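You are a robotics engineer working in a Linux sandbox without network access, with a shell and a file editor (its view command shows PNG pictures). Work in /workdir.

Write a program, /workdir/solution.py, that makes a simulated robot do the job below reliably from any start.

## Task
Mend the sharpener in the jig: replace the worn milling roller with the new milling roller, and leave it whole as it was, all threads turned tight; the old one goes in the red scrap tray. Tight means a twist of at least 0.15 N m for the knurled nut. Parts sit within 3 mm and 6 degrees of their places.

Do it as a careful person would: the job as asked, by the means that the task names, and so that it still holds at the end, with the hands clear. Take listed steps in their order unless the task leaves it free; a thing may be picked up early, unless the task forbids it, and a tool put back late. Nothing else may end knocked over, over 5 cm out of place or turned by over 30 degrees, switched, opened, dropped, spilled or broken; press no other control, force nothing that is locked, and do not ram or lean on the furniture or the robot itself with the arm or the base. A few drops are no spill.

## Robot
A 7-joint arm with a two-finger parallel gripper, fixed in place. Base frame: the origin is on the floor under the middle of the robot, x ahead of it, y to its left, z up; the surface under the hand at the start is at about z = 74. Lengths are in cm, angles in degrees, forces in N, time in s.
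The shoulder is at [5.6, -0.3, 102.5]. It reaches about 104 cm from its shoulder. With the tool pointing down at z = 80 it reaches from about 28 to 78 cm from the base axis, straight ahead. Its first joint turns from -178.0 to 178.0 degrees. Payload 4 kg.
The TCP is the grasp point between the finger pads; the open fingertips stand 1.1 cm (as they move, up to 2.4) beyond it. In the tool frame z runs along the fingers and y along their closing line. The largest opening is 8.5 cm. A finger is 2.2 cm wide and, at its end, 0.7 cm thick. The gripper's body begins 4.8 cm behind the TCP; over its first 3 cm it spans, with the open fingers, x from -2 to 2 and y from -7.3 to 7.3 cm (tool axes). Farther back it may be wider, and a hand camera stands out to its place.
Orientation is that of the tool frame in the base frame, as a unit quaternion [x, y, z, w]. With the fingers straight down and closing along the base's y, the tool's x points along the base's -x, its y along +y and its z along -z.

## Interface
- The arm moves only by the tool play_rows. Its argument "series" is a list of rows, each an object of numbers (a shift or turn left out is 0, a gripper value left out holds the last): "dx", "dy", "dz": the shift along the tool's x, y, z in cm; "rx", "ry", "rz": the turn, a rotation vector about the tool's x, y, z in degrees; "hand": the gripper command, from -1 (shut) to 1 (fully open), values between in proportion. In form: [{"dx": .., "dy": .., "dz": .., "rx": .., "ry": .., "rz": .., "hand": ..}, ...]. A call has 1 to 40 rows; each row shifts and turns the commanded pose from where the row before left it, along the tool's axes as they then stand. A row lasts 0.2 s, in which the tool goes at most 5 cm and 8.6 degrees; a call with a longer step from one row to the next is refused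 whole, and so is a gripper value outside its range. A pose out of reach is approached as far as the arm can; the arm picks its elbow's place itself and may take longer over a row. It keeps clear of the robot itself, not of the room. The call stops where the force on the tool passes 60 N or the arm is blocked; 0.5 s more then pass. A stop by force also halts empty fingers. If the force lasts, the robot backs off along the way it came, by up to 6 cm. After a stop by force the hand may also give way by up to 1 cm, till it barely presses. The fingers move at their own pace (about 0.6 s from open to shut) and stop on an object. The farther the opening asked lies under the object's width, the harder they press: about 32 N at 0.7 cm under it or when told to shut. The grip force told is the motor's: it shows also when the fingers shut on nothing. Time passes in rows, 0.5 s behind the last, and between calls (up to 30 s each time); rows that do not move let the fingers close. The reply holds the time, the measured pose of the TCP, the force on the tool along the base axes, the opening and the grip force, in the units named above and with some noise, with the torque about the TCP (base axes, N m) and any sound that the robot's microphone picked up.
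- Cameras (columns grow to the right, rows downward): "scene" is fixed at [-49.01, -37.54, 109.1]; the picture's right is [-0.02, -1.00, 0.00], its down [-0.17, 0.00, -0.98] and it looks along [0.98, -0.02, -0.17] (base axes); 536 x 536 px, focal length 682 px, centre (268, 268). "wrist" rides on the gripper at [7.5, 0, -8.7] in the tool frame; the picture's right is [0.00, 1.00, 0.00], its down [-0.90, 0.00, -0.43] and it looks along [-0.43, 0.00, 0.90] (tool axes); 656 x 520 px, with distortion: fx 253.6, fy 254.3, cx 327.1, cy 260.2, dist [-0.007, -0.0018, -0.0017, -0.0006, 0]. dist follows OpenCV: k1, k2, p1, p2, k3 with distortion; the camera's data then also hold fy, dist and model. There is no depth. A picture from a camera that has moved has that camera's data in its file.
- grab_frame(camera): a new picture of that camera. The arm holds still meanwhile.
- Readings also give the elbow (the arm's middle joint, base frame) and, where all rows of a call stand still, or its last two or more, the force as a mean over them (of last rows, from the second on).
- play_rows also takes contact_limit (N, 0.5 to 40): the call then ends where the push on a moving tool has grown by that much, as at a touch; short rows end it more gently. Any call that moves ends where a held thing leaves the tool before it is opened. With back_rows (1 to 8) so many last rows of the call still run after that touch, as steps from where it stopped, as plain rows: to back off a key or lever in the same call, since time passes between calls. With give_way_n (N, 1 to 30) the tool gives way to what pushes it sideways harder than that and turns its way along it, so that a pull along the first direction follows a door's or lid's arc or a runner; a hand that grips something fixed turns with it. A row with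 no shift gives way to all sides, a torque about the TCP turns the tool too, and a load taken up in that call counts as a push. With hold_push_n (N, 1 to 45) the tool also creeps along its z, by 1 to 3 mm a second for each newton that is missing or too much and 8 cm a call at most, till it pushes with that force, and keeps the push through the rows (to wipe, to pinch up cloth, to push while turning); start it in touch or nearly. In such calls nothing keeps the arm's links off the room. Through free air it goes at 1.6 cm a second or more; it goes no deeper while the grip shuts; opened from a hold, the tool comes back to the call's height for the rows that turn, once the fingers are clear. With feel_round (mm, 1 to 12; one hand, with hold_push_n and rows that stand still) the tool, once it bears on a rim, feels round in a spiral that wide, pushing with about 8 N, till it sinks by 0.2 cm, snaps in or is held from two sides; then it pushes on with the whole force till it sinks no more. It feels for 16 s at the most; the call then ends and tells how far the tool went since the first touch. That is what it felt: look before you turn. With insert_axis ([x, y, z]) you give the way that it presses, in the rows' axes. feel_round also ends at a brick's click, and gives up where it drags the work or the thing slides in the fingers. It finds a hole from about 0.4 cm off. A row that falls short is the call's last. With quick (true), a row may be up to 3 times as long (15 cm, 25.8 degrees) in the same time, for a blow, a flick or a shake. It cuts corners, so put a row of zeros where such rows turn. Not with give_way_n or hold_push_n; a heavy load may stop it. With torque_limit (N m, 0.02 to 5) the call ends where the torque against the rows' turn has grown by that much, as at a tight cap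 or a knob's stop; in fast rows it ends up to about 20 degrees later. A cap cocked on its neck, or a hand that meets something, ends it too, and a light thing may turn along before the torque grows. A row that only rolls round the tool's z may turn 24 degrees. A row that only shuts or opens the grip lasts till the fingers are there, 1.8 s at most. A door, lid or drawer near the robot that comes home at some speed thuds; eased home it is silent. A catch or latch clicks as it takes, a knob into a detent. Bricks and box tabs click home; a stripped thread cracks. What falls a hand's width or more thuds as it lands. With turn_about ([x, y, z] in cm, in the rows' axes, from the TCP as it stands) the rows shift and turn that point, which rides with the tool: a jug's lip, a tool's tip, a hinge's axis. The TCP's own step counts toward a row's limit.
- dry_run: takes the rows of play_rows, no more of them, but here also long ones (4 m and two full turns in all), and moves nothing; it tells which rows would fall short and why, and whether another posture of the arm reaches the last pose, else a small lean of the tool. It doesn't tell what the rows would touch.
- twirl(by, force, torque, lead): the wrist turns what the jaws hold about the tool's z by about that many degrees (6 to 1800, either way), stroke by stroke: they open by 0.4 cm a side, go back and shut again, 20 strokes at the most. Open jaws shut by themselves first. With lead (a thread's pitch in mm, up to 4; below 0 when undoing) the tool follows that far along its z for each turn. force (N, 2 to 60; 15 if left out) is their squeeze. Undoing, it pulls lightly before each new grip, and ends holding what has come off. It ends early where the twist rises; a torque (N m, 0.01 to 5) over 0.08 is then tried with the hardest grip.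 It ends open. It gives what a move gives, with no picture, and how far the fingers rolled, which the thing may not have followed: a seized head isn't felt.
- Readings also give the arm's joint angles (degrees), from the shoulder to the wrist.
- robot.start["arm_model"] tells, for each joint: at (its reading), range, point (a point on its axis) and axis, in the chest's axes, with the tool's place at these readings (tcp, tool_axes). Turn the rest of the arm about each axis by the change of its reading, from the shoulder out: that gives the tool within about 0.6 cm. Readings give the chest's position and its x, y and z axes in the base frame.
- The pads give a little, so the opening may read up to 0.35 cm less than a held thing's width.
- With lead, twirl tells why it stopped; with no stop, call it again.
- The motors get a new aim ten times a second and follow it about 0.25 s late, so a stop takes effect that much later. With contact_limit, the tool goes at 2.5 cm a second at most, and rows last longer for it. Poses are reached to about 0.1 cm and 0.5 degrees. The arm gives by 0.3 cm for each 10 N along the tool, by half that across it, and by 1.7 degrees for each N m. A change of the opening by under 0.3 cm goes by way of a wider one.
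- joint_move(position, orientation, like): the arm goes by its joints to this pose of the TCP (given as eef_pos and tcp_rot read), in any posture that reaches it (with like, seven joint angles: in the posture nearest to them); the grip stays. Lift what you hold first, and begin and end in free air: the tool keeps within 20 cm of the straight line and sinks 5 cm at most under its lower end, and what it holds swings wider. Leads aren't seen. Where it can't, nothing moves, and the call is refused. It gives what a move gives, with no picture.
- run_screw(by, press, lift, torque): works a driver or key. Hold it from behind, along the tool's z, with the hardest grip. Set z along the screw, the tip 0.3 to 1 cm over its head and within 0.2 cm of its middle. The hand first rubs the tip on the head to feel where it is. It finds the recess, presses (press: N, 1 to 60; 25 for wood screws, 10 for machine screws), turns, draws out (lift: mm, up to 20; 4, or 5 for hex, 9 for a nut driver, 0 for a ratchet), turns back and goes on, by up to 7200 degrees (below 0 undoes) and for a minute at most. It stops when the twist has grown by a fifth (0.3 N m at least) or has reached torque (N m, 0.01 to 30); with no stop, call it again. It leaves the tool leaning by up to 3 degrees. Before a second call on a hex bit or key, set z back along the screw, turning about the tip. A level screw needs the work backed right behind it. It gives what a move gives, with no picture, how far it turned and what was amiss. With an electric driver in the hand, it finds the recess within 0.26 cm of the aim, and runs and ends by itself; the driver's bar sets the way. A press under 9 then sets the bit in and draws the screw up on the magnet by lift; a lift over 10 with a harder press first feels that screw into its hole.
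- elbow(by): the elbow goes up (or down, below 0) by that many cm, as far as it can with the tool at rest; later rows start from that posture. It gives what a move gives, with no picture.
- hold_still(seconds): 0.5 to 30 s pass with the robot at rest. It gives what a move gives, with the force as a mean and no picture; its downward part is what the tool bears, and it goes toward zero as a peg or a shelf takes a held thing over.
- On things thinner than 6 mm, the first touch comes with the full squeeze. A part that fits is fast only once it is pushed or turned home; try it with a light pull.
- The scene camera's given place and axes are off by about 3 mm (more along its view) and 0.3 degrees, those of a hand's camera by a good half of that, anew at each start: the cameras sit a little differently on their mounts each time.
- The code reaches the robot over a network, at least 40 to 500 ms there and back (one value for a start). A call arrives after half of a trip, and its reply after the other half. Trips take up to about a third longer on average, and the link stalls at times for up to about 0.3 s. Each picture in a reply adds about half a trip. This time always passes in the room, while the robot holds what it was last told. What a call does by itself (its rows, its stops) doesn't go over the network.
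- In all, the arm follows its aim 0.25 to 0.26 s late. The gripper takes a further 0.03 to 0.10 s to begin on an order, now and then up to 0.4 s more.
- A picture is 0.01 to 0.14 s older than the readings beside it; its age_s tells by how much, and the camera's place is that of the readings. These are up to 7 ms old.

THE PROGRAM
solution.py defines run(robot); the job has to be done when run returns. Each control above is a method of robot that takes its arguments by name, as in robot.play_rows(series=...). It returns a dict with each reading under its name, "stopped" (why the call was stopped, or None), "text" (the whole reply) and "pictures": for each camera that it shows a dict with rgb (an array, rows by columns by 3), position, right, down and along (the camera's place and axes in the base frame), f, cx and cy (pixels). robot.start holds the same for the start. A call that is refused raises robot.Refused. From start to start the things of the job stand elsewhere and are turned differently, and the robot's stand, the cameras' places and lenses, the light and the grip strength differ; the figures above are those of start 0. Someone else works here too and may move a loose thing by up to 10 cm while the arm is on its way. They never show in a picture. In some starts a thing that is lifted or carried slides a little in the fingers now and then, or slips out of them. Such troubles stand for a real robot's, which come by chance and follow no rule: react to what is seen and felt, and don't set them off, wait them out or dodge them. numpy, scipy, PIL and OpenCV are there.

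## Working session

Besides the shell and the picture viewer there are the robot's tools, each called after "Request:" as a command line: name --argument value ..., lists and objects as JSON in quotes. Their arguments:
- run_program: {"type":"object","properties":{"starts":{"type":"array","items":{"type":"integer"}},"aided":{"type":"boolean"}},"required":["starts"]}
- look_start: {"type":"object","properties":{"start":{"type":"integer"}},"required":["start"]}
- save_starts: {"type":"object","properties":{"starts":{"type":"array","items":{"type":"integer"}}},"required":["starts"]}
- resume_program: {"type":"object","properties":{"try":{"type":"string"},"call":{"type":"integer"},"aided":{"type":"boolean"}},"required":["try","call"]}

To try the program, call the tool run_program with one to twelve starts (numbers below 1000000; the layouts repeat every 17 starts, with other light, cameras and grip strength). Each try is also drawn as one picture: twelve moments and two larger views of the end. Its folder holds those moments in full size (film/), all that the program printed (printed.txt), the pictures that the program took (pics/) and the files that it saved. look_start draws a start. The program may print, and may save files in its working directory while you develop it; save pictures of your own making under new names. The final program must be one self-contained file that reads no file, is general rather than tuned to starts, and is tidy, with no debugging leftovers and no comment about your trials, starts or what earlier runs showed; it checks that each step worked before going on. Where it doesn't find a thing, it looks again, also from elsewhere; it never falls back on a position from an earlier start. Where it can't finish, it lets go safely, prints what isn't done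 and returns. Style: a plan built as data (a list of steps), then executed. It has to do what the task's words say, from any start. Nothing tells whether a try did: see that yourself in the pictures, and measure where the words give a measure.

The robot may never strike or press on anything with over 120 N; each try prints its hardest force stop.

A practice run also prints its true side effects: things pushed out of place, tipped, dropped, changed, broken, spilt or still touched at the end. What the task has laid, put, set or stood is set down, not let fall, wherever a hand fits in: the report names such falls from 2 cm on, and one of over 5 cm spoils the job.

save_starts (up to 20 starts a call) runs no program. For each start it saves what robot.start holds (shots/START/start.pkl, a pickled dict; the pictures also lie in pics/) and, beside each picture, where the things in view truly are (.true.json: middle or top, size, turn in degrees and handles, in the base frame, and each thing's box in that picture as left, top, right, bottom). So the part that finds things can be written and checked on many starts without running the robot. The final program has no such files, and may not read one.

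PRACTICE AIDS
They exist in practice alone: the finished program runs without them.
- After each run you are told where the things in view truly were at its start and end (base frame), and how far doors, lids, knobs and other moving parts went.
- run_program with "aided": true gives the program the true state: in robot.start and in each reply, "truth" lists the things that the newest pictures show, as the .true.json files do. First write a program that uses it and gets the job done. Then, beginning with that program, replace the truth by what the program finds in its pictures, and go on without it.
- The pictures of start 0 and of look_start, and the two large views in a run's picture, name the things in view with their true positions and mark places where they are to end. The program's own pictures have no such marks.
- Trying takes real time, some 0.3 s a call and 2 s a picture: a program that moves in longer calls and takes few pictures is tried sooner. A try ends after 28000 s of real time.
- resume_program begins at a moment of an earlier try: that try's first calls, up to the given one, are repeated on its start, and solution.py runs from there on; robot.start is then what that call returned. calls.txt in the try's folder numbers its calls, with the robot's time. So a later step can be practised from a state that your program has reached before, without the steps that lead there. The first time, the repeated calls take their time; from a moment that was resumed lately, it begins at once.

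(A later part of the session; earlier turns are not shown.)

```bash
cd /workdir; cat src/50_bench.py
```

```text
# ---------------------------------------------------------------------------------------------
# The bench: where things are
# ---------------------------------------------------------------------------------------------

NOMINAL_TABLE = 74.0
TRAVEL_HEIGHT, OVERVIEW_HEIGHT = 20.0, 32.0
DEEPEST_VANTAGE = 8.0
SURE, TRUST = 0.72, 0.15
FREE_SPREAD = (0.4, 0.4, 0.4, 8, 8, 8)
UPRIGHT_SPREAD = (0.4, 0.4, 0.4, 1e-3, 1e-3, 8)
LEVEL_SPREAD = (0.3, 0.3, 1e-3, 1e-3, 1e-3, 3)


class Bench:
    """The things on the table, and the ways of finding them."""

    def __init__(self, robot):
        self.arm = Arm(robot)
        self.table = NOMINAL_TABLE
        self.jig, self.body = Thing("jig", JIG_KIND), Thing("body", BODY_KIND, np.eye(4))
        self.tray, self.holder = Thing("scrap tray", TRAY_KIND), Thing("roller holder", HOLDER_KIND)
        self.things = {thing.name: thing for thing in (
            self.jig, self.body, self.tray, self.holder,
            Thing("first nut", NUT_KIND, NUT_HOMES[0]), Thing("second nut", NUT_KIND, NUT_HOMES[1]),
            Thing("top", TOP_KIND, TOP_HOME), Thing("ring gear", RING_KIND, RING_HOME),
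            Thing("worn roller", WORN_KIND), Thing("new roller", NEW_KIND))}
        self.held = self.hold = self.overview = self.views = None

    def others(self, *things):
        """The placed shapes of all known things but these."""
        if self.held:
            self.held.pose = self.arm.pose @ self.hold
        return [(thing.shape, thing.pose) for thing in self.things.values()
                if thing.pose is not None and thing not in things]

    def mount(self, part):
        part.pose, part.mounted = self.body.pose @ part.home, True

    def above(self, tool, part=None, hold=None):
        """The tool raised till it, and a part that it holds, clear all things."""
        hang = -apply(placed(tool, 0) @ hold, part.shape.skin)[:, 2].min() if part else 0
        return raised(tool, max(self.table + TRAVEL_HEIGHT + max(hang - 2.4, 0) - tool[2, 3], 0))

    def travel(self, goal):
        """Go to a pose by way of the free air over the things, and feel the way down."""
        for tool in (self.arm.aim, goal):
            above = self.above(tool, self.held, self.hold)
            if not np.allclose(above, self.arm.aim, atol=0.02):
                self.arm.move(above)
        if above[2, 3] > goal[2, 3] + 0.05 and self.arm.feel(goal, CAREFUL, BUMP):
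            raise Trouble("something is in the way")

    def vantage(self, point, twist, height, back=3.0):
        """The upright tool at a height over the table with a point in view, drawn in to where it is safe."""
        home = placed(np.eye(4), self.arm.base) @ turn(z=self.arm.bearing(point)) @ shift(x=50)
        for share in np.linspace(0, 1, 21):
            spot = np.r_[(point + share * (home[:3, 3] - point))[:2], self.table + height]
            if self.jig.pose is not None:
                spot = spot - self.jig.pose[:3, 1] * max(apply(inverse(self.jig.pose), spot)[1] - DEEPEST_VANTAGE, 0)
            tool = shift(*spot) @ turn(z=self.arm.bearing(spot) + twist) @ DOWN @ shift(x=-back)
            if self.arm.reaches(tool):
                return tool
        raise Trouble("there is no place to look from")

    def look_from(self, tool):
        self.travel(tool)
        return self.arm.look()

    def look_at(self, point):
        """Two views of a point, from either side."""
        height = TRAVEL_HEIGHT + (self.held.shape.radius if self.held else 0)
        twists = (70 * self.arm.side, -70 * self.arm.side)
        self.views = [self.look_from(self.vantage(point, twist, height)) for twist in twists]
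        return self.views

    def look_over(self, point):
        """A wide view round a point."""
        return self.look_from(self.vantage(point, 145 * self.arm.side, OVERVIEW_HEIGHT, back=0))

    def examine(self, views, mount_spread=FIXED):
        """Fit the jig, and the body with all that is mounted on it, to the views."""
        teams = [[self.jig], [thing for thing in self.things.values() if thing.mounted]]
        groups = [Group([(thing.shape, thing.pose) for thing in team], team[0].pose, LEVEL_SPREAD) for team in teams]
        motions, correction = fit(views, groups, self.others(*teams[0], *teams[1]), mount_spread=mount_spread)
        for team, motion in zip(teams, motions):
            for thing in team:
                thing.pose = motion @ thing.pose
        self.arm.correction = self.arm.correction @ correction
        if apart(self.jig.pose, self.body.pose) > 0.5:
            raise Trouble("the sharpener doesn't sit in its jig")

    def floors(self, pose):
        """The heights of the level surfaces on which a thing at this pose may stand."""
        yield self.table
        for base, reach, height in ((self.holder, 2.5, HOLDER_SEAT), (self.tray, 5.0, TRAY_FLOOR), (self.body, 2.0, CARRIER)):
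            if base.pose is not None and apart(base.pose, pose) < reach:
                yield base.pose[2, 3] + height

    def refine(self, thing, views, pose, others):
        """A thing's pose as fitted to the views; if it is about upright on a level surface, then exactly so."""
        middle = shift(*thing.shape.middle)
        spread = LEVEL_SPREAD if len(views) == 1 else FREE_SPREAD if thing.kind.grip else UPRIGHT_SPREAD
        pose = fitted(views, thing.shape, pose, placed(np.eye(4), (pose @ middle)[:3, 3]), spread, others)
        for floor in self.floors(pose):
            if tilt_of(pose) < np.degrees(0.3 / thing.shape.radius) and abs(pose[2, 3] - floor) < 0.35:
                pose = shift(*(pose @ middle)[:2, 3], floor) @ turn(z=yaw_of(pose))
                return fitted(views, thing.shape, pose, pose, LEVEL_SPREAD, others, reaches=(2.5, 1.5))
        return pose

    def credible(self, thing, views, pose, others):
        """Whether a thing at this pose has its colour, rests on something and is not its twin."""
        warmth, lightness = tone(views, thing.shape, pose, others)
        height = apply(pose, thing.shape.skin)[:, 2].min() - self.table
        twins = [at for shape, at in others if shape is thing.shape]
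        return (thing.kind.warmth[0] < warmth < thing.kind.warmth[1]
                and thing.kind.lightness[0] < lightness < thing.kind.lightness[1]
                and all(np.linalg.norm(apply(pose, thing.shape.middle) - apply(at, thing.shape.middle)) > 1 for at in twins)
                and height > -0.7 and (height < 0.7 or gap_between(thing.shape, pose, others) < 0.7))

    def rate(self, thing, views, guesses):
        """Refine guesses at a thing's pose; gives (support, pose) for the credible ones, the best first."""
        others = self.others(thing)
        poses = [self.refine(thing, views, guess, others) for guess in guesses]
        return best_first((support(views, thing.shape, pose, others), pose) for pose in poses
                          if self.credible(thing, views, pose, others))

    def recognise(self, thing, views, point, guesses=()):
        """Seek a thing near a point, at any height and tilt if need be; tells whether it was found."""
        rated = self.rate(thing, views, guesses)
        if not rated or rated[0][0] < SURE:
            others = self.others(thing)
            flat = np.r_[point[:2], self.table]
            guesses = scan(views, thing.shape, orientations(thing.kind, thing.kind.rests), [flat],
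                           grid(around(5, 0.33), around(5, 0.33), [0]), others, 4)
            heights = [apply(pose, shape.skin)[:, 2].max() for shape, pose in others
                       if shape.distance(apply(inverse(pose), [flat + UP * z for z in range(16)])).min() < 1 + thing.shape.radius]
            if thing.kind.grip and heights:
                guesses += scan(views, thing.shape, orientations(thing.kind, (0, 15, 30)),
                                [flat + UP * z for z in np.arange(1.6, max(heights) - self.table + 2, 3.6)],
                                grid(around(2.4, 0.4), around(2.4, 0.4), around(1.2, 0.6)), others, 6)
            expected = rated[0][0] + TRUST if rated and rated[0][0] >= thing.kind.proof else 0
            rated = [rival for rival in self.rate(thing, views, guesses) if rival[0] > expected] or rated
        if not rated or rated[0][0] < thing.kind.proof:
            return False
        thing.pose = rated[0][1] if thing.pose is None else likest(thing.kind, rated[0][1], thing.pose)
        return True

    def search(self, thing, point):
        """Seek a thing all round a point, from one place after another."""
        outward = turn(z=self.arm.bearing(point))
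        for offset in ((0, 0, 0), (-14, 0, 0), (0, 20, 0), (0, -20, 0), (-14, 35, 0)):
            view = self.look_over(point + apply(outward, offset))
            tiles = np.r_[view.tool[:2, 3], self.table] + grid(around(30, 12), around(30, 12), [0])
            guesses = scan([view], thing.shape, orientations(thing.kind, thing.kind.rests), tiles,
                           grid(around(6, 0.5), around(6, 0.5), [0]), self.others(thing), 10)
            for score, guess in self.rate(thing, [view], guesses)[:2]:
                middle = apply(guess, thing.shape.middle)
                if score > 0.8 * thing.kind.proof and self.recognise(thing, self.look_at(middle), middle, [guess]):
                    return
            if not any(offset) and thing.kind.grip:
                for base in (self.body, self.holder, self.tray):
                    if self.recognise(thing, self.look_at(base.middle), base.middle):
                        return
        raise Trouble(f"the {thing.name} is nowhere to be seen")

    def locate(self, thing):
        """Look where a thing is now."""
        for base in (self.holder, self.tray):
            if thing.kind.grip and apart(base.pose, thing.pose) < 3:
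                before = base.pose
                self.locate(base)
                thing.pose = base.pose @ inverse(before) @ thing.pose
        views = self.look_at(self.body.middle if thing.mounted else thing.middle)
        if thing.mounted:
            self.examine(views)
        elif not self.recognise(thing, views, thing.middle, [thing.pose]):
            self.search(thing, thing.middle)
```

```bash
cd /workdir; cat src/55_handling.py
```

```text
# ---------------------------------------------------------------------------------------------
# Handling parts
# ---------------------------------------------------------------------------------------------

FINGER_ROOM = 1.5
HOVER = 1.5
SEATED, HOP, GIVE = 0.65, 0.6, 0.4
SPACING, PROBES = 3.5, 9
STEEPEST = 60


def grasp(part, lean=0, along=0):
    """The tool's pose in the frame of a part that it grips."""
    grip = part.kind.grip
    height = grip.height if abs(lean) <= 30 else grip.waist
    return shift(along, 0, height) @ turn(y=lean) @ DOWN @ shift(z=grip.bite - fingertip(grip.width))


def grasps(bench, part, most_lean):
    """Tool poses that grip a part where it lies, the handiest first."""
    tilt, rated = tilt_of(part.pose), []
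    if not part.kind.period:
        part.pose = placed(turn(z=heading(part.pose[:3, 2])) @ turn(y=tilt), part.pose[:3, 3])
    spins = range(0, 360, 180 if part.kind.period or 25 < tilt < 155 else 30)
    for spin, lean, along in product(spins, range(-180, 180, 15), part.kind.grip.shifts):
        tool = part.pose @ turn(z=spin) @ grasp(part, lean, along)
        slant = 180 - tilt_of(tool)
        if slant <= most_lean + 1:
            cost = bench.arm.strain(tool) + lean ** 2 / 60 + 3 * abs(along)
            rated += [(-cost - 20 * lift, raised(tool, lift)) for lift in (0, 0.2, 0.4, 0.7)
                      if lift < 0.25 + np.sin(np.radians(slant))]
    return [tool for _, tool in best_first(rated)]


def has_room(bench, tool, part, hold, give=0.0):
    """Whether the arm gets there from above, and the hand, shut on the part or open, touches nothing else."""
    if not (bench.arm.reaches(tool) and bench.arm.reaches(bench.above(tool, part, hold))):
        return False
    width = part.kind.grip.width
    hand = [(WRIST, 0.6 - give), (fingers(width), 0.04 - give), (fingers(width + FINGER_ROOM), 0.04 - give)]
    return (all(apply(tool, shape.skin)[:, 2].min() > bench.table + margin for shape, margin in hand)
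            and all(gap_between(shape, tool, bench.others(part)) > margin for shape, margin in hand)
            and (tilt_of(tool) > 160 or bench.arm.can_pass(bench.above(tool, part, hold), tool)))


def placing(bench, part, hold, goals, most_lean=STEEPEST + 15, give=0.0):
    """The handiest tool pose that brings a part, held so, to the first goal that allows it; or None."""
    for goal in goals:
        tools = [goal @ turn(z=spin) @ inverse(hold) for spin in range(0, 360, 360 if part.kind.period else 15)]
        for tool in sorted(tools, key=bench.arm.strain):
            if 180 - tilt_of(tool) <= most_lean + 1 and has_room(bench, tool, part, hold, give):
                return tool
    return None


def plan_grasp(bench, part, goals, most_lean):
    """A tool pose that grips a part so that it can be brought to one of the goals; or None."""
    for tool in grasps(bench, part, most_lean) if goals else []:
        hold = inverse(tool) @ part.pose
        if placing(bench, part, hold, goals, most_lean) is not None and has_room(bench, tool, part, hold):
            return tool
    return None


def survey_table(bench):
    """Take the wide view from which free spots are chosen."""
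    bench.overview = bench.look_over(beside_jig(bench, 9, -7))


def beside_jig(bench, aside, ahead):
    """A point of the table, so far to the side away from the tray and so far ahead of the jig."""
    side = -np.sign(apply(inverse(bench.jig.pose), bench.tray.middle)[0])
    return apply(bench.jig.pose, [side * aside, ahead, 0])


def free_spots(bench, part, tilt=0):
    """Poses for a part on bare table: for plates best beside the jig, for small parts in front of it."""
    jig, view, others = bench.jig.pose, bench.overview, bench.others(part)
    wish = beside_jig(bench, 17, -2) if part.kind.period else beside_jig(bench, 0, -14)
    points = apply(jig, grid(around(28, 2), range(-20, 3, 2), [0]))
    table = 1 + np.bincount(view.plain_areas(points))[1:].argmax()
    half = np.ptp(part.shape.skin, axis=0)[:2] / 2 + 1.5 if tilt == 0 else [part.shape.radius + 1.5] * 2
    patch = apply(placed(jig, 0), grid(around(half[0], 0.3), around(half[1], 0.3), [0]))
    spots = []
    for point in sorted(points, key=lambda at: np.linalg.norm(at - wish)):
        spot = resting(part.shape, turn(z=bench.arm.bearing(point) + 180) @ turn(y=tilt) if tilt else placed(jig, 0), point)
        if (len(spots) < 4 and all(apart(spot, other) > 4.5 for other in spots) and np.all(view.plain_areas(point + patch) == table)
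                and gap_between(part.shape, spot, others) > SPACING and view.shows(point + patch, others).all()):
            spots.append(spot)
    return [spot @ turn(z=spin) for spot in spots for spin in ((0, 180) if part.kind.period else (0,))]


def take_hold(bench, part, hold):
    part.mounted = False
    bench.held, bench.hold, bench.arm.load = part, hold, part.kind.grip.width


def pick(bench, part, tool):
    """Grip a part as planned, after a last look at it, and draw it clear."""
    arm, width = bench.arm, part.kind.grip.width
    hold = inverse(tool) @ part.pose
    bench.travel(bench.above(tool))
    arm.open(width + FINGER_ROOM)
    bench.travel(raised(tool, 2 * HOVER))
    arm.settle(raised(tool, 2 * HOVER), 0.15)
    if not part.mounted:
        view = arm.look()
        rated = bench.rate(part, [*bench.views, view], [part.pose])
        if not rated or support([view], part.shape, rated[0][1], bench.others(part)) < 0.7 * part.kind.proof:
            raise Trouble(f"the {part.name} is no longer where it was")
        part.pose = rated[0][1]
        tool = part.pose @ inverse(hold)
    if arm.feel(tool, CAREFUL, BUMP):
        raise Trouble(f"the fingers don't get round the {part.name}")
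    arm.settle(tool, 0.08)
    arm.close_on(width)
    error = inverse(arm.pose) @ tool
    take_hold(bench, part, shift(error[0, 3], 0, error[2, 3]) @ turn(y=rotation_of(error)[1]) @ hold)
    axis = part.pose[:3, 2] if tilt_of(part.pose) < 30 else UP
    if arm.push(shift(*4.5 * axis) @ arm.aim, CAREFUL, BUMP):
        arm.move(tool, CAREFUL)
        let_go(bench)
        raise Trouble(f"the {part.name} is stuck")


def check_grip(bench, view):
    """See how the held part sits between the pads: it may have tipped or slid down."""
    part, grip = bench.held, bench.held.kind.grip
    others, pose = bench.others(part), view.tool @ bench.hold
    pads = view.tool @ shift(z=fingertip(grip.width) - grip.bite)
    slips = [(0.05, np.zeros(6), (0.05, 0.03, 0.05, 0.1, 0.5, 0.1))]
    slips += [(0, (0, 0, 0, 0, tip, 0), (0.05, 0.03, 0.05, 0.1, 4, 0.1)) for tip in (-12, -8, -4, 4, 8, 12)]
    slips += [(0, (0, 0, slide, 0, 0, 0), (0.05, 0.03, 0.3, 0.1, 0.5, 0.1)) for slide in (0.25, 0.5, 0.75)]
    rated = []
    for bonus, slip, spread in slips:
        guess = fitted([view], part.shape, pivoted(pose, pads, slip), pads, spread, others, reaches=(3, 2, 1.5))
        rated.append((bonus + support([view], part.shape, guess, others), guess))
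    bench.hold = inverse(view.tool) @ best_first(rated)[0][1]


def probes(count):
    """Level offsets in a widening spiral."""
    return (0.17 * np.sqrt(k) * np.array([np.cos(2.4 * k), np.sin(2.4 * k), 0]) for k in range(count))


def lower(bench, tool):
    """Lower the held part till something bears it; gives how far the tool then is above its goal."""
    if not bench.arm.push(raised(tool, -SEATED), SLOW, TOUCH):
        raise Trouble(f"nothing bears the {bench.held.name} where it should")
    return bench.arm.pose[2, 3] - tool[2, 3]


def seat(bench, tool):
    """Lower the held part till it is home; where it catches, wiggle it, and then try beside the spot."""
    arm, lowest, centre, offsets = bench.arm, np.inf, tool, probes(PROBES)
    while (offset := next(offsets, None)) is not None:
        target = shift(*offset) @ centre
        if arm.feel(raised(target, arm.aim[2, 3] - tool[2, 3]), SLOW, TOUCH):
            continue
        before, height = np.inf, lower(bench, target)
        while SEATED < height < before - 0.2:
            arm.wiggle((arm.aim @ bench.hold)[:3, 3])
            before, height = height, lower(bench, target)
        if height <= SEATED:
            return
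        if height < lowest - 0.4:
            lowest, centre, offsets = height, target, islice(probes(PROBES), 1, None)
        arm.move(raised(arm.aim, HOP), SLOW)
    raise Trouble(f"the {bench.held.name} doesn't go down to its place")


def let_go(bench):
    """Open the fingers a little and draw them up."""
    arm = bench.arm
    if bench.held:
        bench.held.pose, bench.held = arm.pose @ bench.hold, None
    arm.open(arm.opening + FINGER_ROOM)
    arm.move(raised(arm.aim, 2 * HOVER), CAREFUL)


def put(bench, goals, entry=0.0):
    """Set the held part down at the first goal that suits; entry is the height of what it slides over."""
    arm, part = bench.arm, bench.held
    for _ in range(3):
        tool = placing(bench, part, bench.hold, goals, give=GIVE)
        if tool is None:
            break
        goal = tool @ bench.hold
        bench.travel(raised(tool, entry + HOVER))
        check_grip(bench, arm.look())
        tool = goal @ inverse(bench.hold)
        if has_room(bench, tool, part, bench.hold, GIVE):
            arm.settle(raised(tool, entry + SEATED))
            if entry:
                seat(bench, tool)
            elif lower(bench, tool) > SEATED:
                raise Trouble(f"something is under the {part.name}")
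            return let_go(bench)
    raise Trouble(f"the {part.name} can't be set down as it is held")


def set_aside(bench, part):
    """Move a part that was just seen to a free spot: upright, or else a quarter turn nearer to that."""
    for tilt in (0, 90):
        goals = free_spots(bench, part, tilt)
        tool = plan_grasp(bench, part, goals, STEEPEST)
        if tool is not None:
            pick(bench, part, tool)
            return put(bench, goals)
    raise Trouble(f"the {part.name} can't be gripped where it lies")


def fetch(bench, part, goals):
    """Pick up a part that was just seen, in a grip that suits the goals; if need be, stand it up first."""
    for _ in range(4):
        tool = plan_grasp(bench, part, goals, STEEPEST / 2)
        if tool is not None:
            return pick(bench, part, tool)
        set_aside(bench, part)
        bench.locate(part)
    raise Trouble(f"there is no fit grip on the {part.name}")


def clear_hand(bench):
    """Leave the hand empty and in free air, setting down what it holds."""
    if bench.held and bench.arm.load:
        if bench.arm.push(bench.above(bench.arm.aim, bench.held, bench.hold), CAREFUL, BUMP):
            return let_go(bench)
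        put(bench, free_spots(bench, bench.held) + free_spots(bench, bench.held, 90))
    elif bench.held or bench.arm.aim[2, 3] < bench.table + TRAVEL_HEIGHT - 1:
        let_go(bench)
    bench.travel(bench.above(bench.arm.aim))
```

```bash
cd /workdir; cat src/60_steps.py; cat dev/trace.py dev/sub.py dev/lg.sh dev/replay.py dev/resume.py dev/e1.py
```

```text
# ---------------------------------------------------------------------------------------------
# The steps
# ---------------------------------------------------------------------------------------------

STROKE, MOST_STROKES = 288, 14
NUT_OPENING, PAD_GIVE = 3.4, 0.05
SNUG, TIGHT, TIGHT_ENOUGH = 0.1, 0.22, 0.185     # N m
ATTEMPTS = 6


def is_at(part, goal, distance=0.35, angle=8):
    error = inverse(goal) @ likest(part.kind, part.pose, goal)
    return (np.linalg.norm(apply(error, part.shape.middle) - part.shape.middle) < distance and tilt_of(error) < angle
            and (not part.kind.period or abs(yaw_of(error)) < angle))


def on_stud(bench, nut):
    return is_at(nut, raised(bench.body.pose @ nut.home, THREAD_LENGTH / 2), THREAD_LENGTH / 2 + 0.25, 12)


def in_tray(bench, part):
    points = apply(inverse(bench.tray.pose) @ part.pose, part.shape.skin)
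    return np.all(np.abs(points[:, :2]) < TRAY_INSIDE) and points[:, 2].min() < TRAY_FLOOR + 0.5


def find_sharpener(bench):
    """Find the sharpener near the red tray; its frame has y pointing away from the robot."""
    for thing in bench.things.values():
        thing.pose = None
    spot = red_spot(bench.arm.robot.grab_frame(camera="scene")["pictures"]["scene"], bench.table)
    sharpener = Thing("sharpener", SHARPENER_KIND)
    bench.search(sharpener, bench.arm.pose[:3, 3] if spot is None else spot)
    outward = sharpener.pose[:3, 1] @ (sharpener.middle - bench.arm.base) > 0
    bench.jig.pose = bench.body.pose = sharpener.pose @ turn(z=0 if outward else 180)
    bench.table = sharpener.pose[2, 3]
    for thing in bench.things.values():
        if thing.home is not None:
            bench.mount(thing)


def feel_height(bench):
    """Touch the boss of the sharpener's top, and so learn how high everything stands."""
    arm, opening = bench.arm, 1.0
    boss = bench.things["top"].pose @ shift(z=BOSS_TOP + fingertip(opening))
    tool = min((boss @ turn(z=spin) @ DOWN for spin in (0, 180)), key=arm.strain)
    bench.travel(bench.above(tool))
    arm.open(opening)
    bench.travel(raised(tool, HOVER))
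    if not arm.push(raised(tool, -HOVER), SLOW, TOUCH):
        raise Trouble("the fingertips didn't meet the sharpener's top")
    rise = arm.pose[2, 3] + PAD_GIVE - tool[2, 3]
    bench.table += rise
    for thing in bench.things.values():
        thing.pose = None if thing.pose is None else raised(thing.pose, rise)
    arm.move(raised(tool, 2 * HOVER), CAREFUL)
    arm.open(FULL_OPENING)


def survey(bench):
    """Find the sharpener, and from views all round it, how the camera sits on the hand."""
    find_sharpener(bench)
    side, top = bench.arm.side, bench.things["top"]
    views = [bench.look_from(bench.vantage(bench.body.middle, side * twist, TRAVEL_HEIGHT + extra))
             for twist, extra in ((140, 0), (70, 6), (0, 0), (-70, 6), (-140, 0))]
    for _ in range(2):
        bench.examine(views, MOUNT_SPREAD)
    if support(views, TOP, top.pose, bench.others(top)) < TOP_KIND.proof:
        raise Trouble("the views of the sharpener don't agree")
    feel_height(bench)
    bench.examine(views, MOUNT_SPREAD)


def find_stock(bench):
    """Find the tray, and the holder with the new roller on it."""
    for thing in (bench.tray, bench.holder):
        bench.search(thing, bench.body.middle)
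    bench.things["new roller"].pose = raised(bench.holder.pose, HOLDER_SEAT)


def at_nut(bench, nut, twist):
    """The tool's pose, at a twist, round a nut that is home."""
    home = (bench.body.pose @ nut.home)[:3, 3]
    return placed(turn(z=bench.arm.bearing(home) + twist), home) @ grasp(nut)


def reach_nut(bench, nut, twist):
    """Bring the open fingers down round a nut on its stud."""
    tool = at_nut(bench, nut, twist)
    bench.travel(bench.above(tool))
    bench.arm.open(NUT_OPENING + 0.6)
    bench.arm.settle(raised(tool, 2 * HOVER), 0.15)
    if bench.arm.feel(tool, CAREFUL, BUMP):
        raise Trouble(f"the fingers don't get round the {nut.name}")


def grip_nut(bench, nut, twist):
    """Let go of a nut on its stud, turn the fingers round it to a twist, and grip it anew."""
    arm = bench.arm
    arm.open(NUT_OPENING)
    arm.roll(twist - arm.twist(arm.aim))
    arm.settle(at_nut(bench, nut, twist), 0.14)
    arm.close_on(nut.kind.grip.width)


def unscrew(bench, nut):
    """Turn a nut till it comes off at a light pull; ends holding it."""
    arm = bench.arm
    reach_nut(bench, nut, -STROKE / 2)
    left = bench.body.pose[2, 3] + nut.home[2, 3] + THREAD_LENGTH - nut.pose[2, 3]
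    for _ in range(MOST_STROKES):
        grip_nut(bench, nut, -STROKE / 2)
        arm.roll(STROKE, PITCH)
        left -= STROKE / 360 * PITCH
        level = arm.aim
        if left < 0 and not arm.push(raised(level, HOVER), SLOW, TOUCH):
            return take_hold(bench, nut, inverse(grasp(nut)) @ shift(z=THREAD_LENGTH - PITCH))
        if left < 0:
            arm.move(level, SLOW)
    raise Trouble(f"the {nut.name} doesn't come off")


def tighten(bench, nut):
    """Turn a nut on slowly, feeling the twist; gives the highest twist that it bore."""
    arm, best = bench.arm, 0.0

    def twist():
        return np.mean([arm.robot.hold_still(seconds=0.5)["torque"][2] for _ in range(4)])

    grip_nut(bench, nut, STROKE / 2)
    free = twist()
    for _ in range(24):
        arm.roll(-5, step=2.5)
        if arm.reading["torque"][2] - free > TIGHT_ENOUGH:
            best = max(best, twist() - free)
        if best > TIGHT:
            break
    return best


def take_off(bench, name):
    """Take a part off the sharpener and leave it standing on the table."""
    part = bench.things[name]
    survey_table(bench)
    for _ in range(4):
        bench.locate(part)
        if tilt_of(part.pose) < 3 and abs(part.pose[2, 3] - bench.table) < 0.3:
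            return
        if part.kind is NUT_KIND and on_stud(bench, part):
            unscrew(bench, part)
            put(bench, free_spots(bench, part))
        else:
            set_aside(bench, part)
    raise Trouble(f"the {name} doesn't stay on the table")


def find_roller(bench):
    """See on which side of the open body the worn roller stands: the new one belongs there."""
    worn, views = bench.things["worn roller"], bench.look_at(bench.body.middle)
    bench.examine(views)
    rated = bench.rate(worn, views, [bench.body.pose @ home for home in ROLLER_HOMES])
    if not rated or rated[0][0] < worn.kind.proof:
        raise Trouble("the worn roller doesn't show in the body")
    worn.home = bench.things["new roller"].home = min(ROLLER_HOMES, key=lambda home: apart(bench.body.pose @ home, rated[0][1]))
    bench.mount(worn)


def scrap(bench, name):
    """See to it that a part is in the tray."""
    part = bench.things[name]
    if apart(part.pose, bench.tray.pose) > 3:
        bench.locate(bench.tray)
    bench.locate(part)
    if in_tray(bench, part):
        return
    floor = raised(bench.tray.pose, TRAY_FLOOR)
    goals = [floor] + [resting(part.shape, floor @ turn(z=spin) @ turn(y=90), floor[:3, 3]) for spin in (0, 180)]
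    fetch(bench, part, goals)
    put(bench, goals)
    bench.locate(part)
    if not in_tray(bench, part):
        raise Trouble(f"the {name} isn't in the tray")


def slide_on(bench, part, goal, entry):
    """Fetch a part and slide it down over the pin or studs whose tips are at a height on the body."""
    fetch(bench, part, [bench.body.pose @ goal])
    put(bench, [bench.body.pose @ goal], entry - goal[2, 3])
    bench.locate(part)


def put_on(bench, name, entry):
    """See to it that a part is home in the sharpener."""
    part = bench.things[name]
    survey_table(bench)
    bench.locate(bench.body)
    bench.locate(part)
    if not is_at(part, bench.body.pose @ part.home):
        slide_on(bench, part, part.home, entry)
        if not is_at(part, bench.body.pose @ part.home):
            raise Trouble(f"the {name} isn't home")
    bench.mount(part)


def screw_on(bench, name):
    """Put a nut on its stud, run it down and turn it tight."""
    arm, nut = bench.arm, bench.things[name]
    survey_table(bench)
    bench.locate(bench.body)
    bench.locate(nut)
    if not on_stud(bench, nut):
        slide_on(bench, nut, raised(nut.home, THREAD_LENGTH), STUD_TOP)
        if not on_stud(bench, nut):
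            raise Trouble(f"the {name} isn't on its stud")
    reach_nut(bench, nut, STROKE / 2)
    for _ in range(MOST_STROKES):
        grip_nut(bench, nut, STROKE / 2)
        if arm.roll(-STROKE, PITCH, torque_limit=SNUG) and tighten(bench, nut) > TIGHT_ENOUGH:
            break
    else:
        raise Trouble(f"the {name} doesn't get tight")
    let_go(bench)
    bench.locate(nut)
    if not is_at(nut, bench.body.pose @ nut.home):
        raise Trouble(f"the {name} is tight before it is home")
    bench.mount(nut)


PLAN = [
    ("survey the sharpener", survey),
    ("find the tray and the new roller", find_stock),
    ("take off the first nut", take_off, "first nut"),
    ("take off the second nut", take_off, "second nut"),
    ("take off the top", take_off, "top"),
    ("take off the ring gear", take_off, "ring gear"),
    ("find the worn roller", find_roller),
    ("put the worn roller in the tray", scrap, "worn roller"),
    ("put in the new roller", put_on, "new roller", PIN_TOP),
    ("put on the ring gear", put_on, "ring gear", STUD_TOP),
    ("put on the top", put_on, "top", STUD_TOP),
    ("screw on the first nut", screw_on, "first nut"),
    ("screw on the second nut", screw_on, "second nut"),
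    ("see that the worn roller is still in the tray", scrap, "worn roller"),
]


def perform(bench, label, action, *arguments):
    """Do a step, starting over with an empty hand where it goes wrong; tells whether it got done."""
    for _ in range(ATTEMPTS):
        try:
            clear_hand(bench)
            action(bench, *arguments)
            return True
        except (Trouble, bench.arm.robot.Refused) as trouble:
            print(f"{label}: {trouble}")
    return False


def run(robot):
    bench = Bench(robot)
    left = list(PLAN)
    while left and perform(bench, *left[0]):
        left.pop(0)
    perform(bench, "clear the hand", clear_hand)
    print("Not done: " + "; ".join(step[0] for step in left) if left else "The sharpener is mended.")


# ======================= development trace (not part of the final program) =======================
import pickle as _pickle, time as _time, traceback as _tb
np.set_printoptions(suppress=True, precision=2, linewidth=250)
_LOG = open('log.txt', 'w', buffering=1)
_S = dict(n=0, t=0.0, truth=[], depth=0, bench=None, k=0)
_SHOTS = open('shots.bin', 'wb')
_NAMES = {'first nut': 'knurled nut', 'second nut': 'knurled nut', 'top': 'sharpener top', 'ring gear': 'ring gear',
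          'worn roller': 'worn milling roller', 'new roller': 'new milling roller', 'scrap tray': 'scrap tray',
          'roller holder': 'roller holder', 'body': 'sharpener body'}
def _log(*a):
    print('%4d %6.1f' % (_S['n'], _S['t']), ' ' * _S['depth'], *a, file=_LOG)
def _err(thing, pose=None):
    pose = thing.pose if pose is None else pose
    ts = [t for t in _S['truth'] or [] if t['name'] == _NAMES.get(thing.name) and 'centre' in t]
    if not ts or pose is None: return ''
    sk = apply(pose, thing.shape.skin); m = apply(pose, thing.shape.middle)
    t = min(ts, key=lambda t: np.linalg.norm(m - t['centre']))
    return 'ERR %s true tilt %s%s' % (m - t['centre'], t.get('tilt'), ' dyaw %.1f' % wrap(yaw_of(pose) - t['yaw'], thing.kind.period) if thing.kind.period else '')
def _p(pose): return '%s t%.1f y%.1f' % (pose[:3, 3], tilt_of(pose), yaw_of(pose))
class _Robot:
    def __init__(s, r): s.r = r; s.start = r.start; s.Refused = r.Refused
    def __getattr__(s, name):
        def call(**k):
            o = getattr(s.r, name)(**k); _S['n'] += 1; _S['t'] = o.get('time_s', _S['t'])
            if name == 'grab_frame':
                _S['truth'] = o.get('truth'); b = _S['bench']; pic = dict(o['pictures'][k['camera']])
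                pic['png'] = cv2.imencode('.png', pic.pop('rgb'))[1]
                b.others()
                _pickle.dump(dict(n=_S['n'], cam=k['camera'], pic=pic, truth=o.get('truth'), mount=b.arm.mount, correction=b.arm.correction,
                                  reading={a: v for a, v in b.arm.reading.items() if a not in ('pictures', 'truth')}, table=b.table, held=b.held and b.held.name, hold=b.hold,
                                  things={t.name: (t.pose, t.mounted, t.home) for t in b.things.values()}), _SHOTS); _SHOTS.flush()
            if 'eef_pos' in o:
                print('%4d %6.1f      .' % (_S['n'], _S['t']), name, len(k.get('series', [])), {a: v for a, v in k.items() if a != 'series'} or '', np.array(o['eef_pos']), 'j7 %.0f' % o['joint angles'][-1],
                      'F', np.array(o.get('mean force', o['force'])), 'tz %.2f w %.2f g %.0f' % (o['torque'][2], o['width'], o['grasp_force']), (o['stopped'] or '')[:60], file=_LOG)
            return o
        return call
def _wrap(owner, name, after=None, before=None):
    get, put_ = (owner.__getitem__, owner.__setitem__) if isinstance(owner, dict) else (lambda n: getattr(owner, n), lambda n, v: setattr(owner, n, v))
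    f = get(name)
    def g(*a, **k):
        if before: before(*a, **k)
        _S['depth'] += 1; t0 = _time.process_time()
        try: r = f(*a, **k)
        except Exception as e:
            _S['depth'] -= 1
            if not getattr(e, 'told', 0): _log('!!', name, repr(e)); e.told = 1
            raise
        _S['depth'] -= 1; _S['cpu'] = _time.process_time() - t0
        if after: after(r, *a, **k)
        return r
    put_(name, g)
_G = globals()
_wrap(Bench, '__init__', lambda r, b, robot: _S.update(bench=b))
_wrap(_G, 'perform', before=lambda b, label, *a: _log('=====', label))
_wrap(Bench, 'rate', lambda r, b, th, vs, gs: _log('rate', th.name, len(vs), 'views', len(gs), 'guesses', np.array([x[0] for x in r]), *([_p(r[0][1]), 'tone', np.array(tone(vs, th.shape, r[0][1], b.others(th))), _err(th, r[0][1])] if r else [])))
_wrap(Bench, 'recognise', lambda r, b, th, *a: _log('recognise', th.name, r, 'cpu %.1f' % _S['cpu']))
_wrap(Bench, 'search', before=lambda b, th, p: _log('SEARCH', th.name, p))
_wrap(Bench, 'examine', lambda r, b, vs, *a: _log('examine', _p(b.body.pose), 'in jig', (inverse(b.jig.pose) @ b.body.pose)[:2, 3], 'corr', b.arm.correction[:3, 3], rotation_of(b.arm.correction), _err(b.body),
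      {t.name[:6]: round(float(support(vs, t.shape, t.pose, b.others(t))), 2) for t in b.things.values() if t.mounted}))
_wrap(_G, 'plan_grasp', lambda r, b, part, goals, ml: _log('plan', part.name, len(goals), 'goals', None if r is None else '%s lean %.0f twist %.0f' % (r[:3, 3], 180 - tilt_of(r), b.arm.twist(r)), 'cpu %.1f' % _S['cpu']))
_wrap(_G, 'pick', before=lambda b, part, tool: _log('PICK', part.name))
_wrap(_G, 'put', before=lambda b, goals, *a, **k: _log('PUT', b.held.name, _p(goals[0]) if len(goals) else None))
def _grip_after(r, b, view):
    d = inverse(_S['hold']) @ b.hold
    _log('grip', b.held.name, 'moved', (b.hold - _S['hold'])[:3, 3], 'tip %.1f' % tilt_of(d), 'support %.2f' % support([view], b.held.shape, view.tool @ b.hold, b.others(b.held)), _err(b.held, view.tool @ b.hold))
_wrap(_G, 'check_grip', _grip_after, lambda b, v: _S.update(hold=b.hold))
_wrap(_G, 'seat', lambda r, b, tool: _log('SEATED', b.held.name, 'after', _S['k'], 'pushes; off', (b.arm.pose - tool)[:3, 3]), lambda b, tool: _S.update(k=0))
_wrap(Arm, 'push', lambda r, a, goal, step, force: (_S.update(k=_S['k'] + 1), _log('push', r, 'short by', (a.pose - goal)[:3, 3])))
_wrap(_G, 'tighten', lambda r, b, nut: _log('TIGHTEN', nut.name, '%.3f' % r, 'twist %.0f' % b.arm.twist(b.arm.pose)))
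_wrap(Arm, 'wiggle', lambda r, a, *p: _log('wiggle'))
_run = run
def run(robot):
    try: _run(_Robot(robot))
    except Exception:
        _log(_tb.format_exc()); print(_tb.format_exc()[-600:])
    _log('END cpu %.0f' % _time.process_time())
def sub(p,*pairs):
    p='/workdir/'+p if '/' in p else '/workdir/src/'+p; s=open(p).read()
    for a,b in pairs:
        if isinstance(a,tuple):
            i=s.index(a[0]); j=s.index(a[1],i) if a[1] else len(s); s=s[:i]+b+s[j:]
        else:
            assert a in s,a; s=s.replace(a,b)
    open(p,'w').write(s)
#!/bin/bash
# lg.sh run from to [v]
if [ -n "$4" ]; then awk -v a=$2 -v b=$3 '$1>=a && $1<=b' runs/$1/log.txt; else awk -v a=$2 -v b=$3 '$1>=a && $1<=b' runs/$1/log.txt | grep -v '      \. '; fi | sed 's/play_rows//; s/  */ /g' | cut -c1-190
exec(open('/workdir/dev/core.py').read())
def shots(run):
    f=open(f'/workdir/runs/{run}/shots.bin','rb')
    while True:
        try: s=pickle.load(f)
        except EOFError: return
        yield s
def view_of(s):
    pic=dict(s['pic']); pic['rgb']=cv2.imdecode(pic.pop('png'),1)
    return View(pic,s['mount'],s['correction'],s['reading']['width'])
class Stub:
    def __init__(s,n): s.start=pickle.load(open(f'/workdir/shots/{n}/start.pkl','rb'))
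    def dry_run(s,**k): return {}
def bench_of(s,n=0):
    b=Bench(Stub(n)); b.arm.mount=s['mount']; b.arm.correction=s['correction']; b.arm.reading=s['reading']; b.arm.aim=b.arm.pose; b.table=s['table']
    for k,(p,m,h) in s['things'].items():
        t=b.things[k]; t.pose,t.mounted,t.home=p,m,h
    if s['held']: b.held=b.things[s['held']]; b.hold=s['hold']
    return b


def restored(robot, run, n):
    """A bench in the state of the last picture at or before call n of an earlier run."""
    f = open(f'/workdir/runs/{run}/shots.bin', 'rb'); last = None; views = []
    while True:
        try: s = _pickle.load(f)
        except EOFError: break
        if s['n'] > n: break
        last = s; views.append(s)
    layout = int(run.split('start')[1])
    first = _pickle.load(open(f'/workdir/shots/{layout}/start.pkl', 'rb'))
    robot = _Robot(robot); robot.start = first
    b = Bench(robot); s = last
    b.arm.mount, b.arm.correction, b.table = s['mount'], s['correction'], s['table']
    b.arm.reading = robot.hold_still(seconds=0.5); b.arm.aim = b.arm.pose
    for k, (p, m, h) in s['things'].items():
        t = b.things[k]; t.pose, t.mounted, t.home = p, m, h
    if s['held']: take_hold(b, b.things[s['held']], s['hold'])
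    return b
def guarded(f):
    def run(robot):
        try: f(robot)
        except Exception:
            _log(_tb.format_exc()); print(_tb.format_exc()[-900:])
    return run


@guarded
def run(robot):
    b = restored(robot, '015_start8', 430); arm = b.arm; top = b.held
    check_grip(b, arm.look())
    tool = b.body.pose @ top.home @ inverse(b.hold)
    rng = np.random.default_rng(1)
    def height(): return arm.pose[2, 3] - tool[2, 3]
    arm.settle(raised(tool, 3.2))
    for trial in range(24):
        off = rng.normal(0, 0.07, 2); yaw = rng.normal(0, 0.4)
        t = pivoted(shift(*off) @ tool, placed(np.eye(4), tool[:3, 3]), (0, 0, 0, 0, 0, yaw))
        arm.move(raised(t, 1.9), CAREFUL)
        arm.push(raised(t, 0.5), SLOW, TOUCH)
        res = 'free'
        if height() > 0.9:
            base = arm.aim; kind = trial % 3; res = ['press', 'rub', 'yaw'][kind]; out = []
            if kind == 0:
                for d in (0.15, 0.3, 0.5, 0.7):
                    f = arm.pause([raised(base, -d)]); out.append('%.1fN:%.2f' % (f[2], height()))
                    if height() < 1.0: break
            else:
                for d in (0.05, 0.2):
                    ps = []
                    for k in range(1, 37):
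                        a = k * 2 * np.pi / 9; r = 0.16 * np.sin(np.pi * k / 36) ** 0.5 if k < 36 else 0
                        st = (r * np.cos(a), r * np.sin(a), 0, 0, 0, 7 * r * np.sin(1.6 * a)) if kind == 1 else (0, 0, 0, 0, 0, 10 * r * np.sin(a))
                        ps.append(raised(base, -d) @ nudge(st))
                    f = arm.pause(ps); out.append('%.1fN:%.2f' % (f[2], height()))
                    if height() < 1.12: break
            arm.push(raised(t, 0.5), SLOW, TOUCH)
            res += ' ' + ' '.join(out) + (' OK' if height() < 0.9 else ' FAIL')
        print(trial, off, '%.1f' % yaw, res)
        arm.move(raised(arm.aim, 1.9 - height()), CAREFUL)
```

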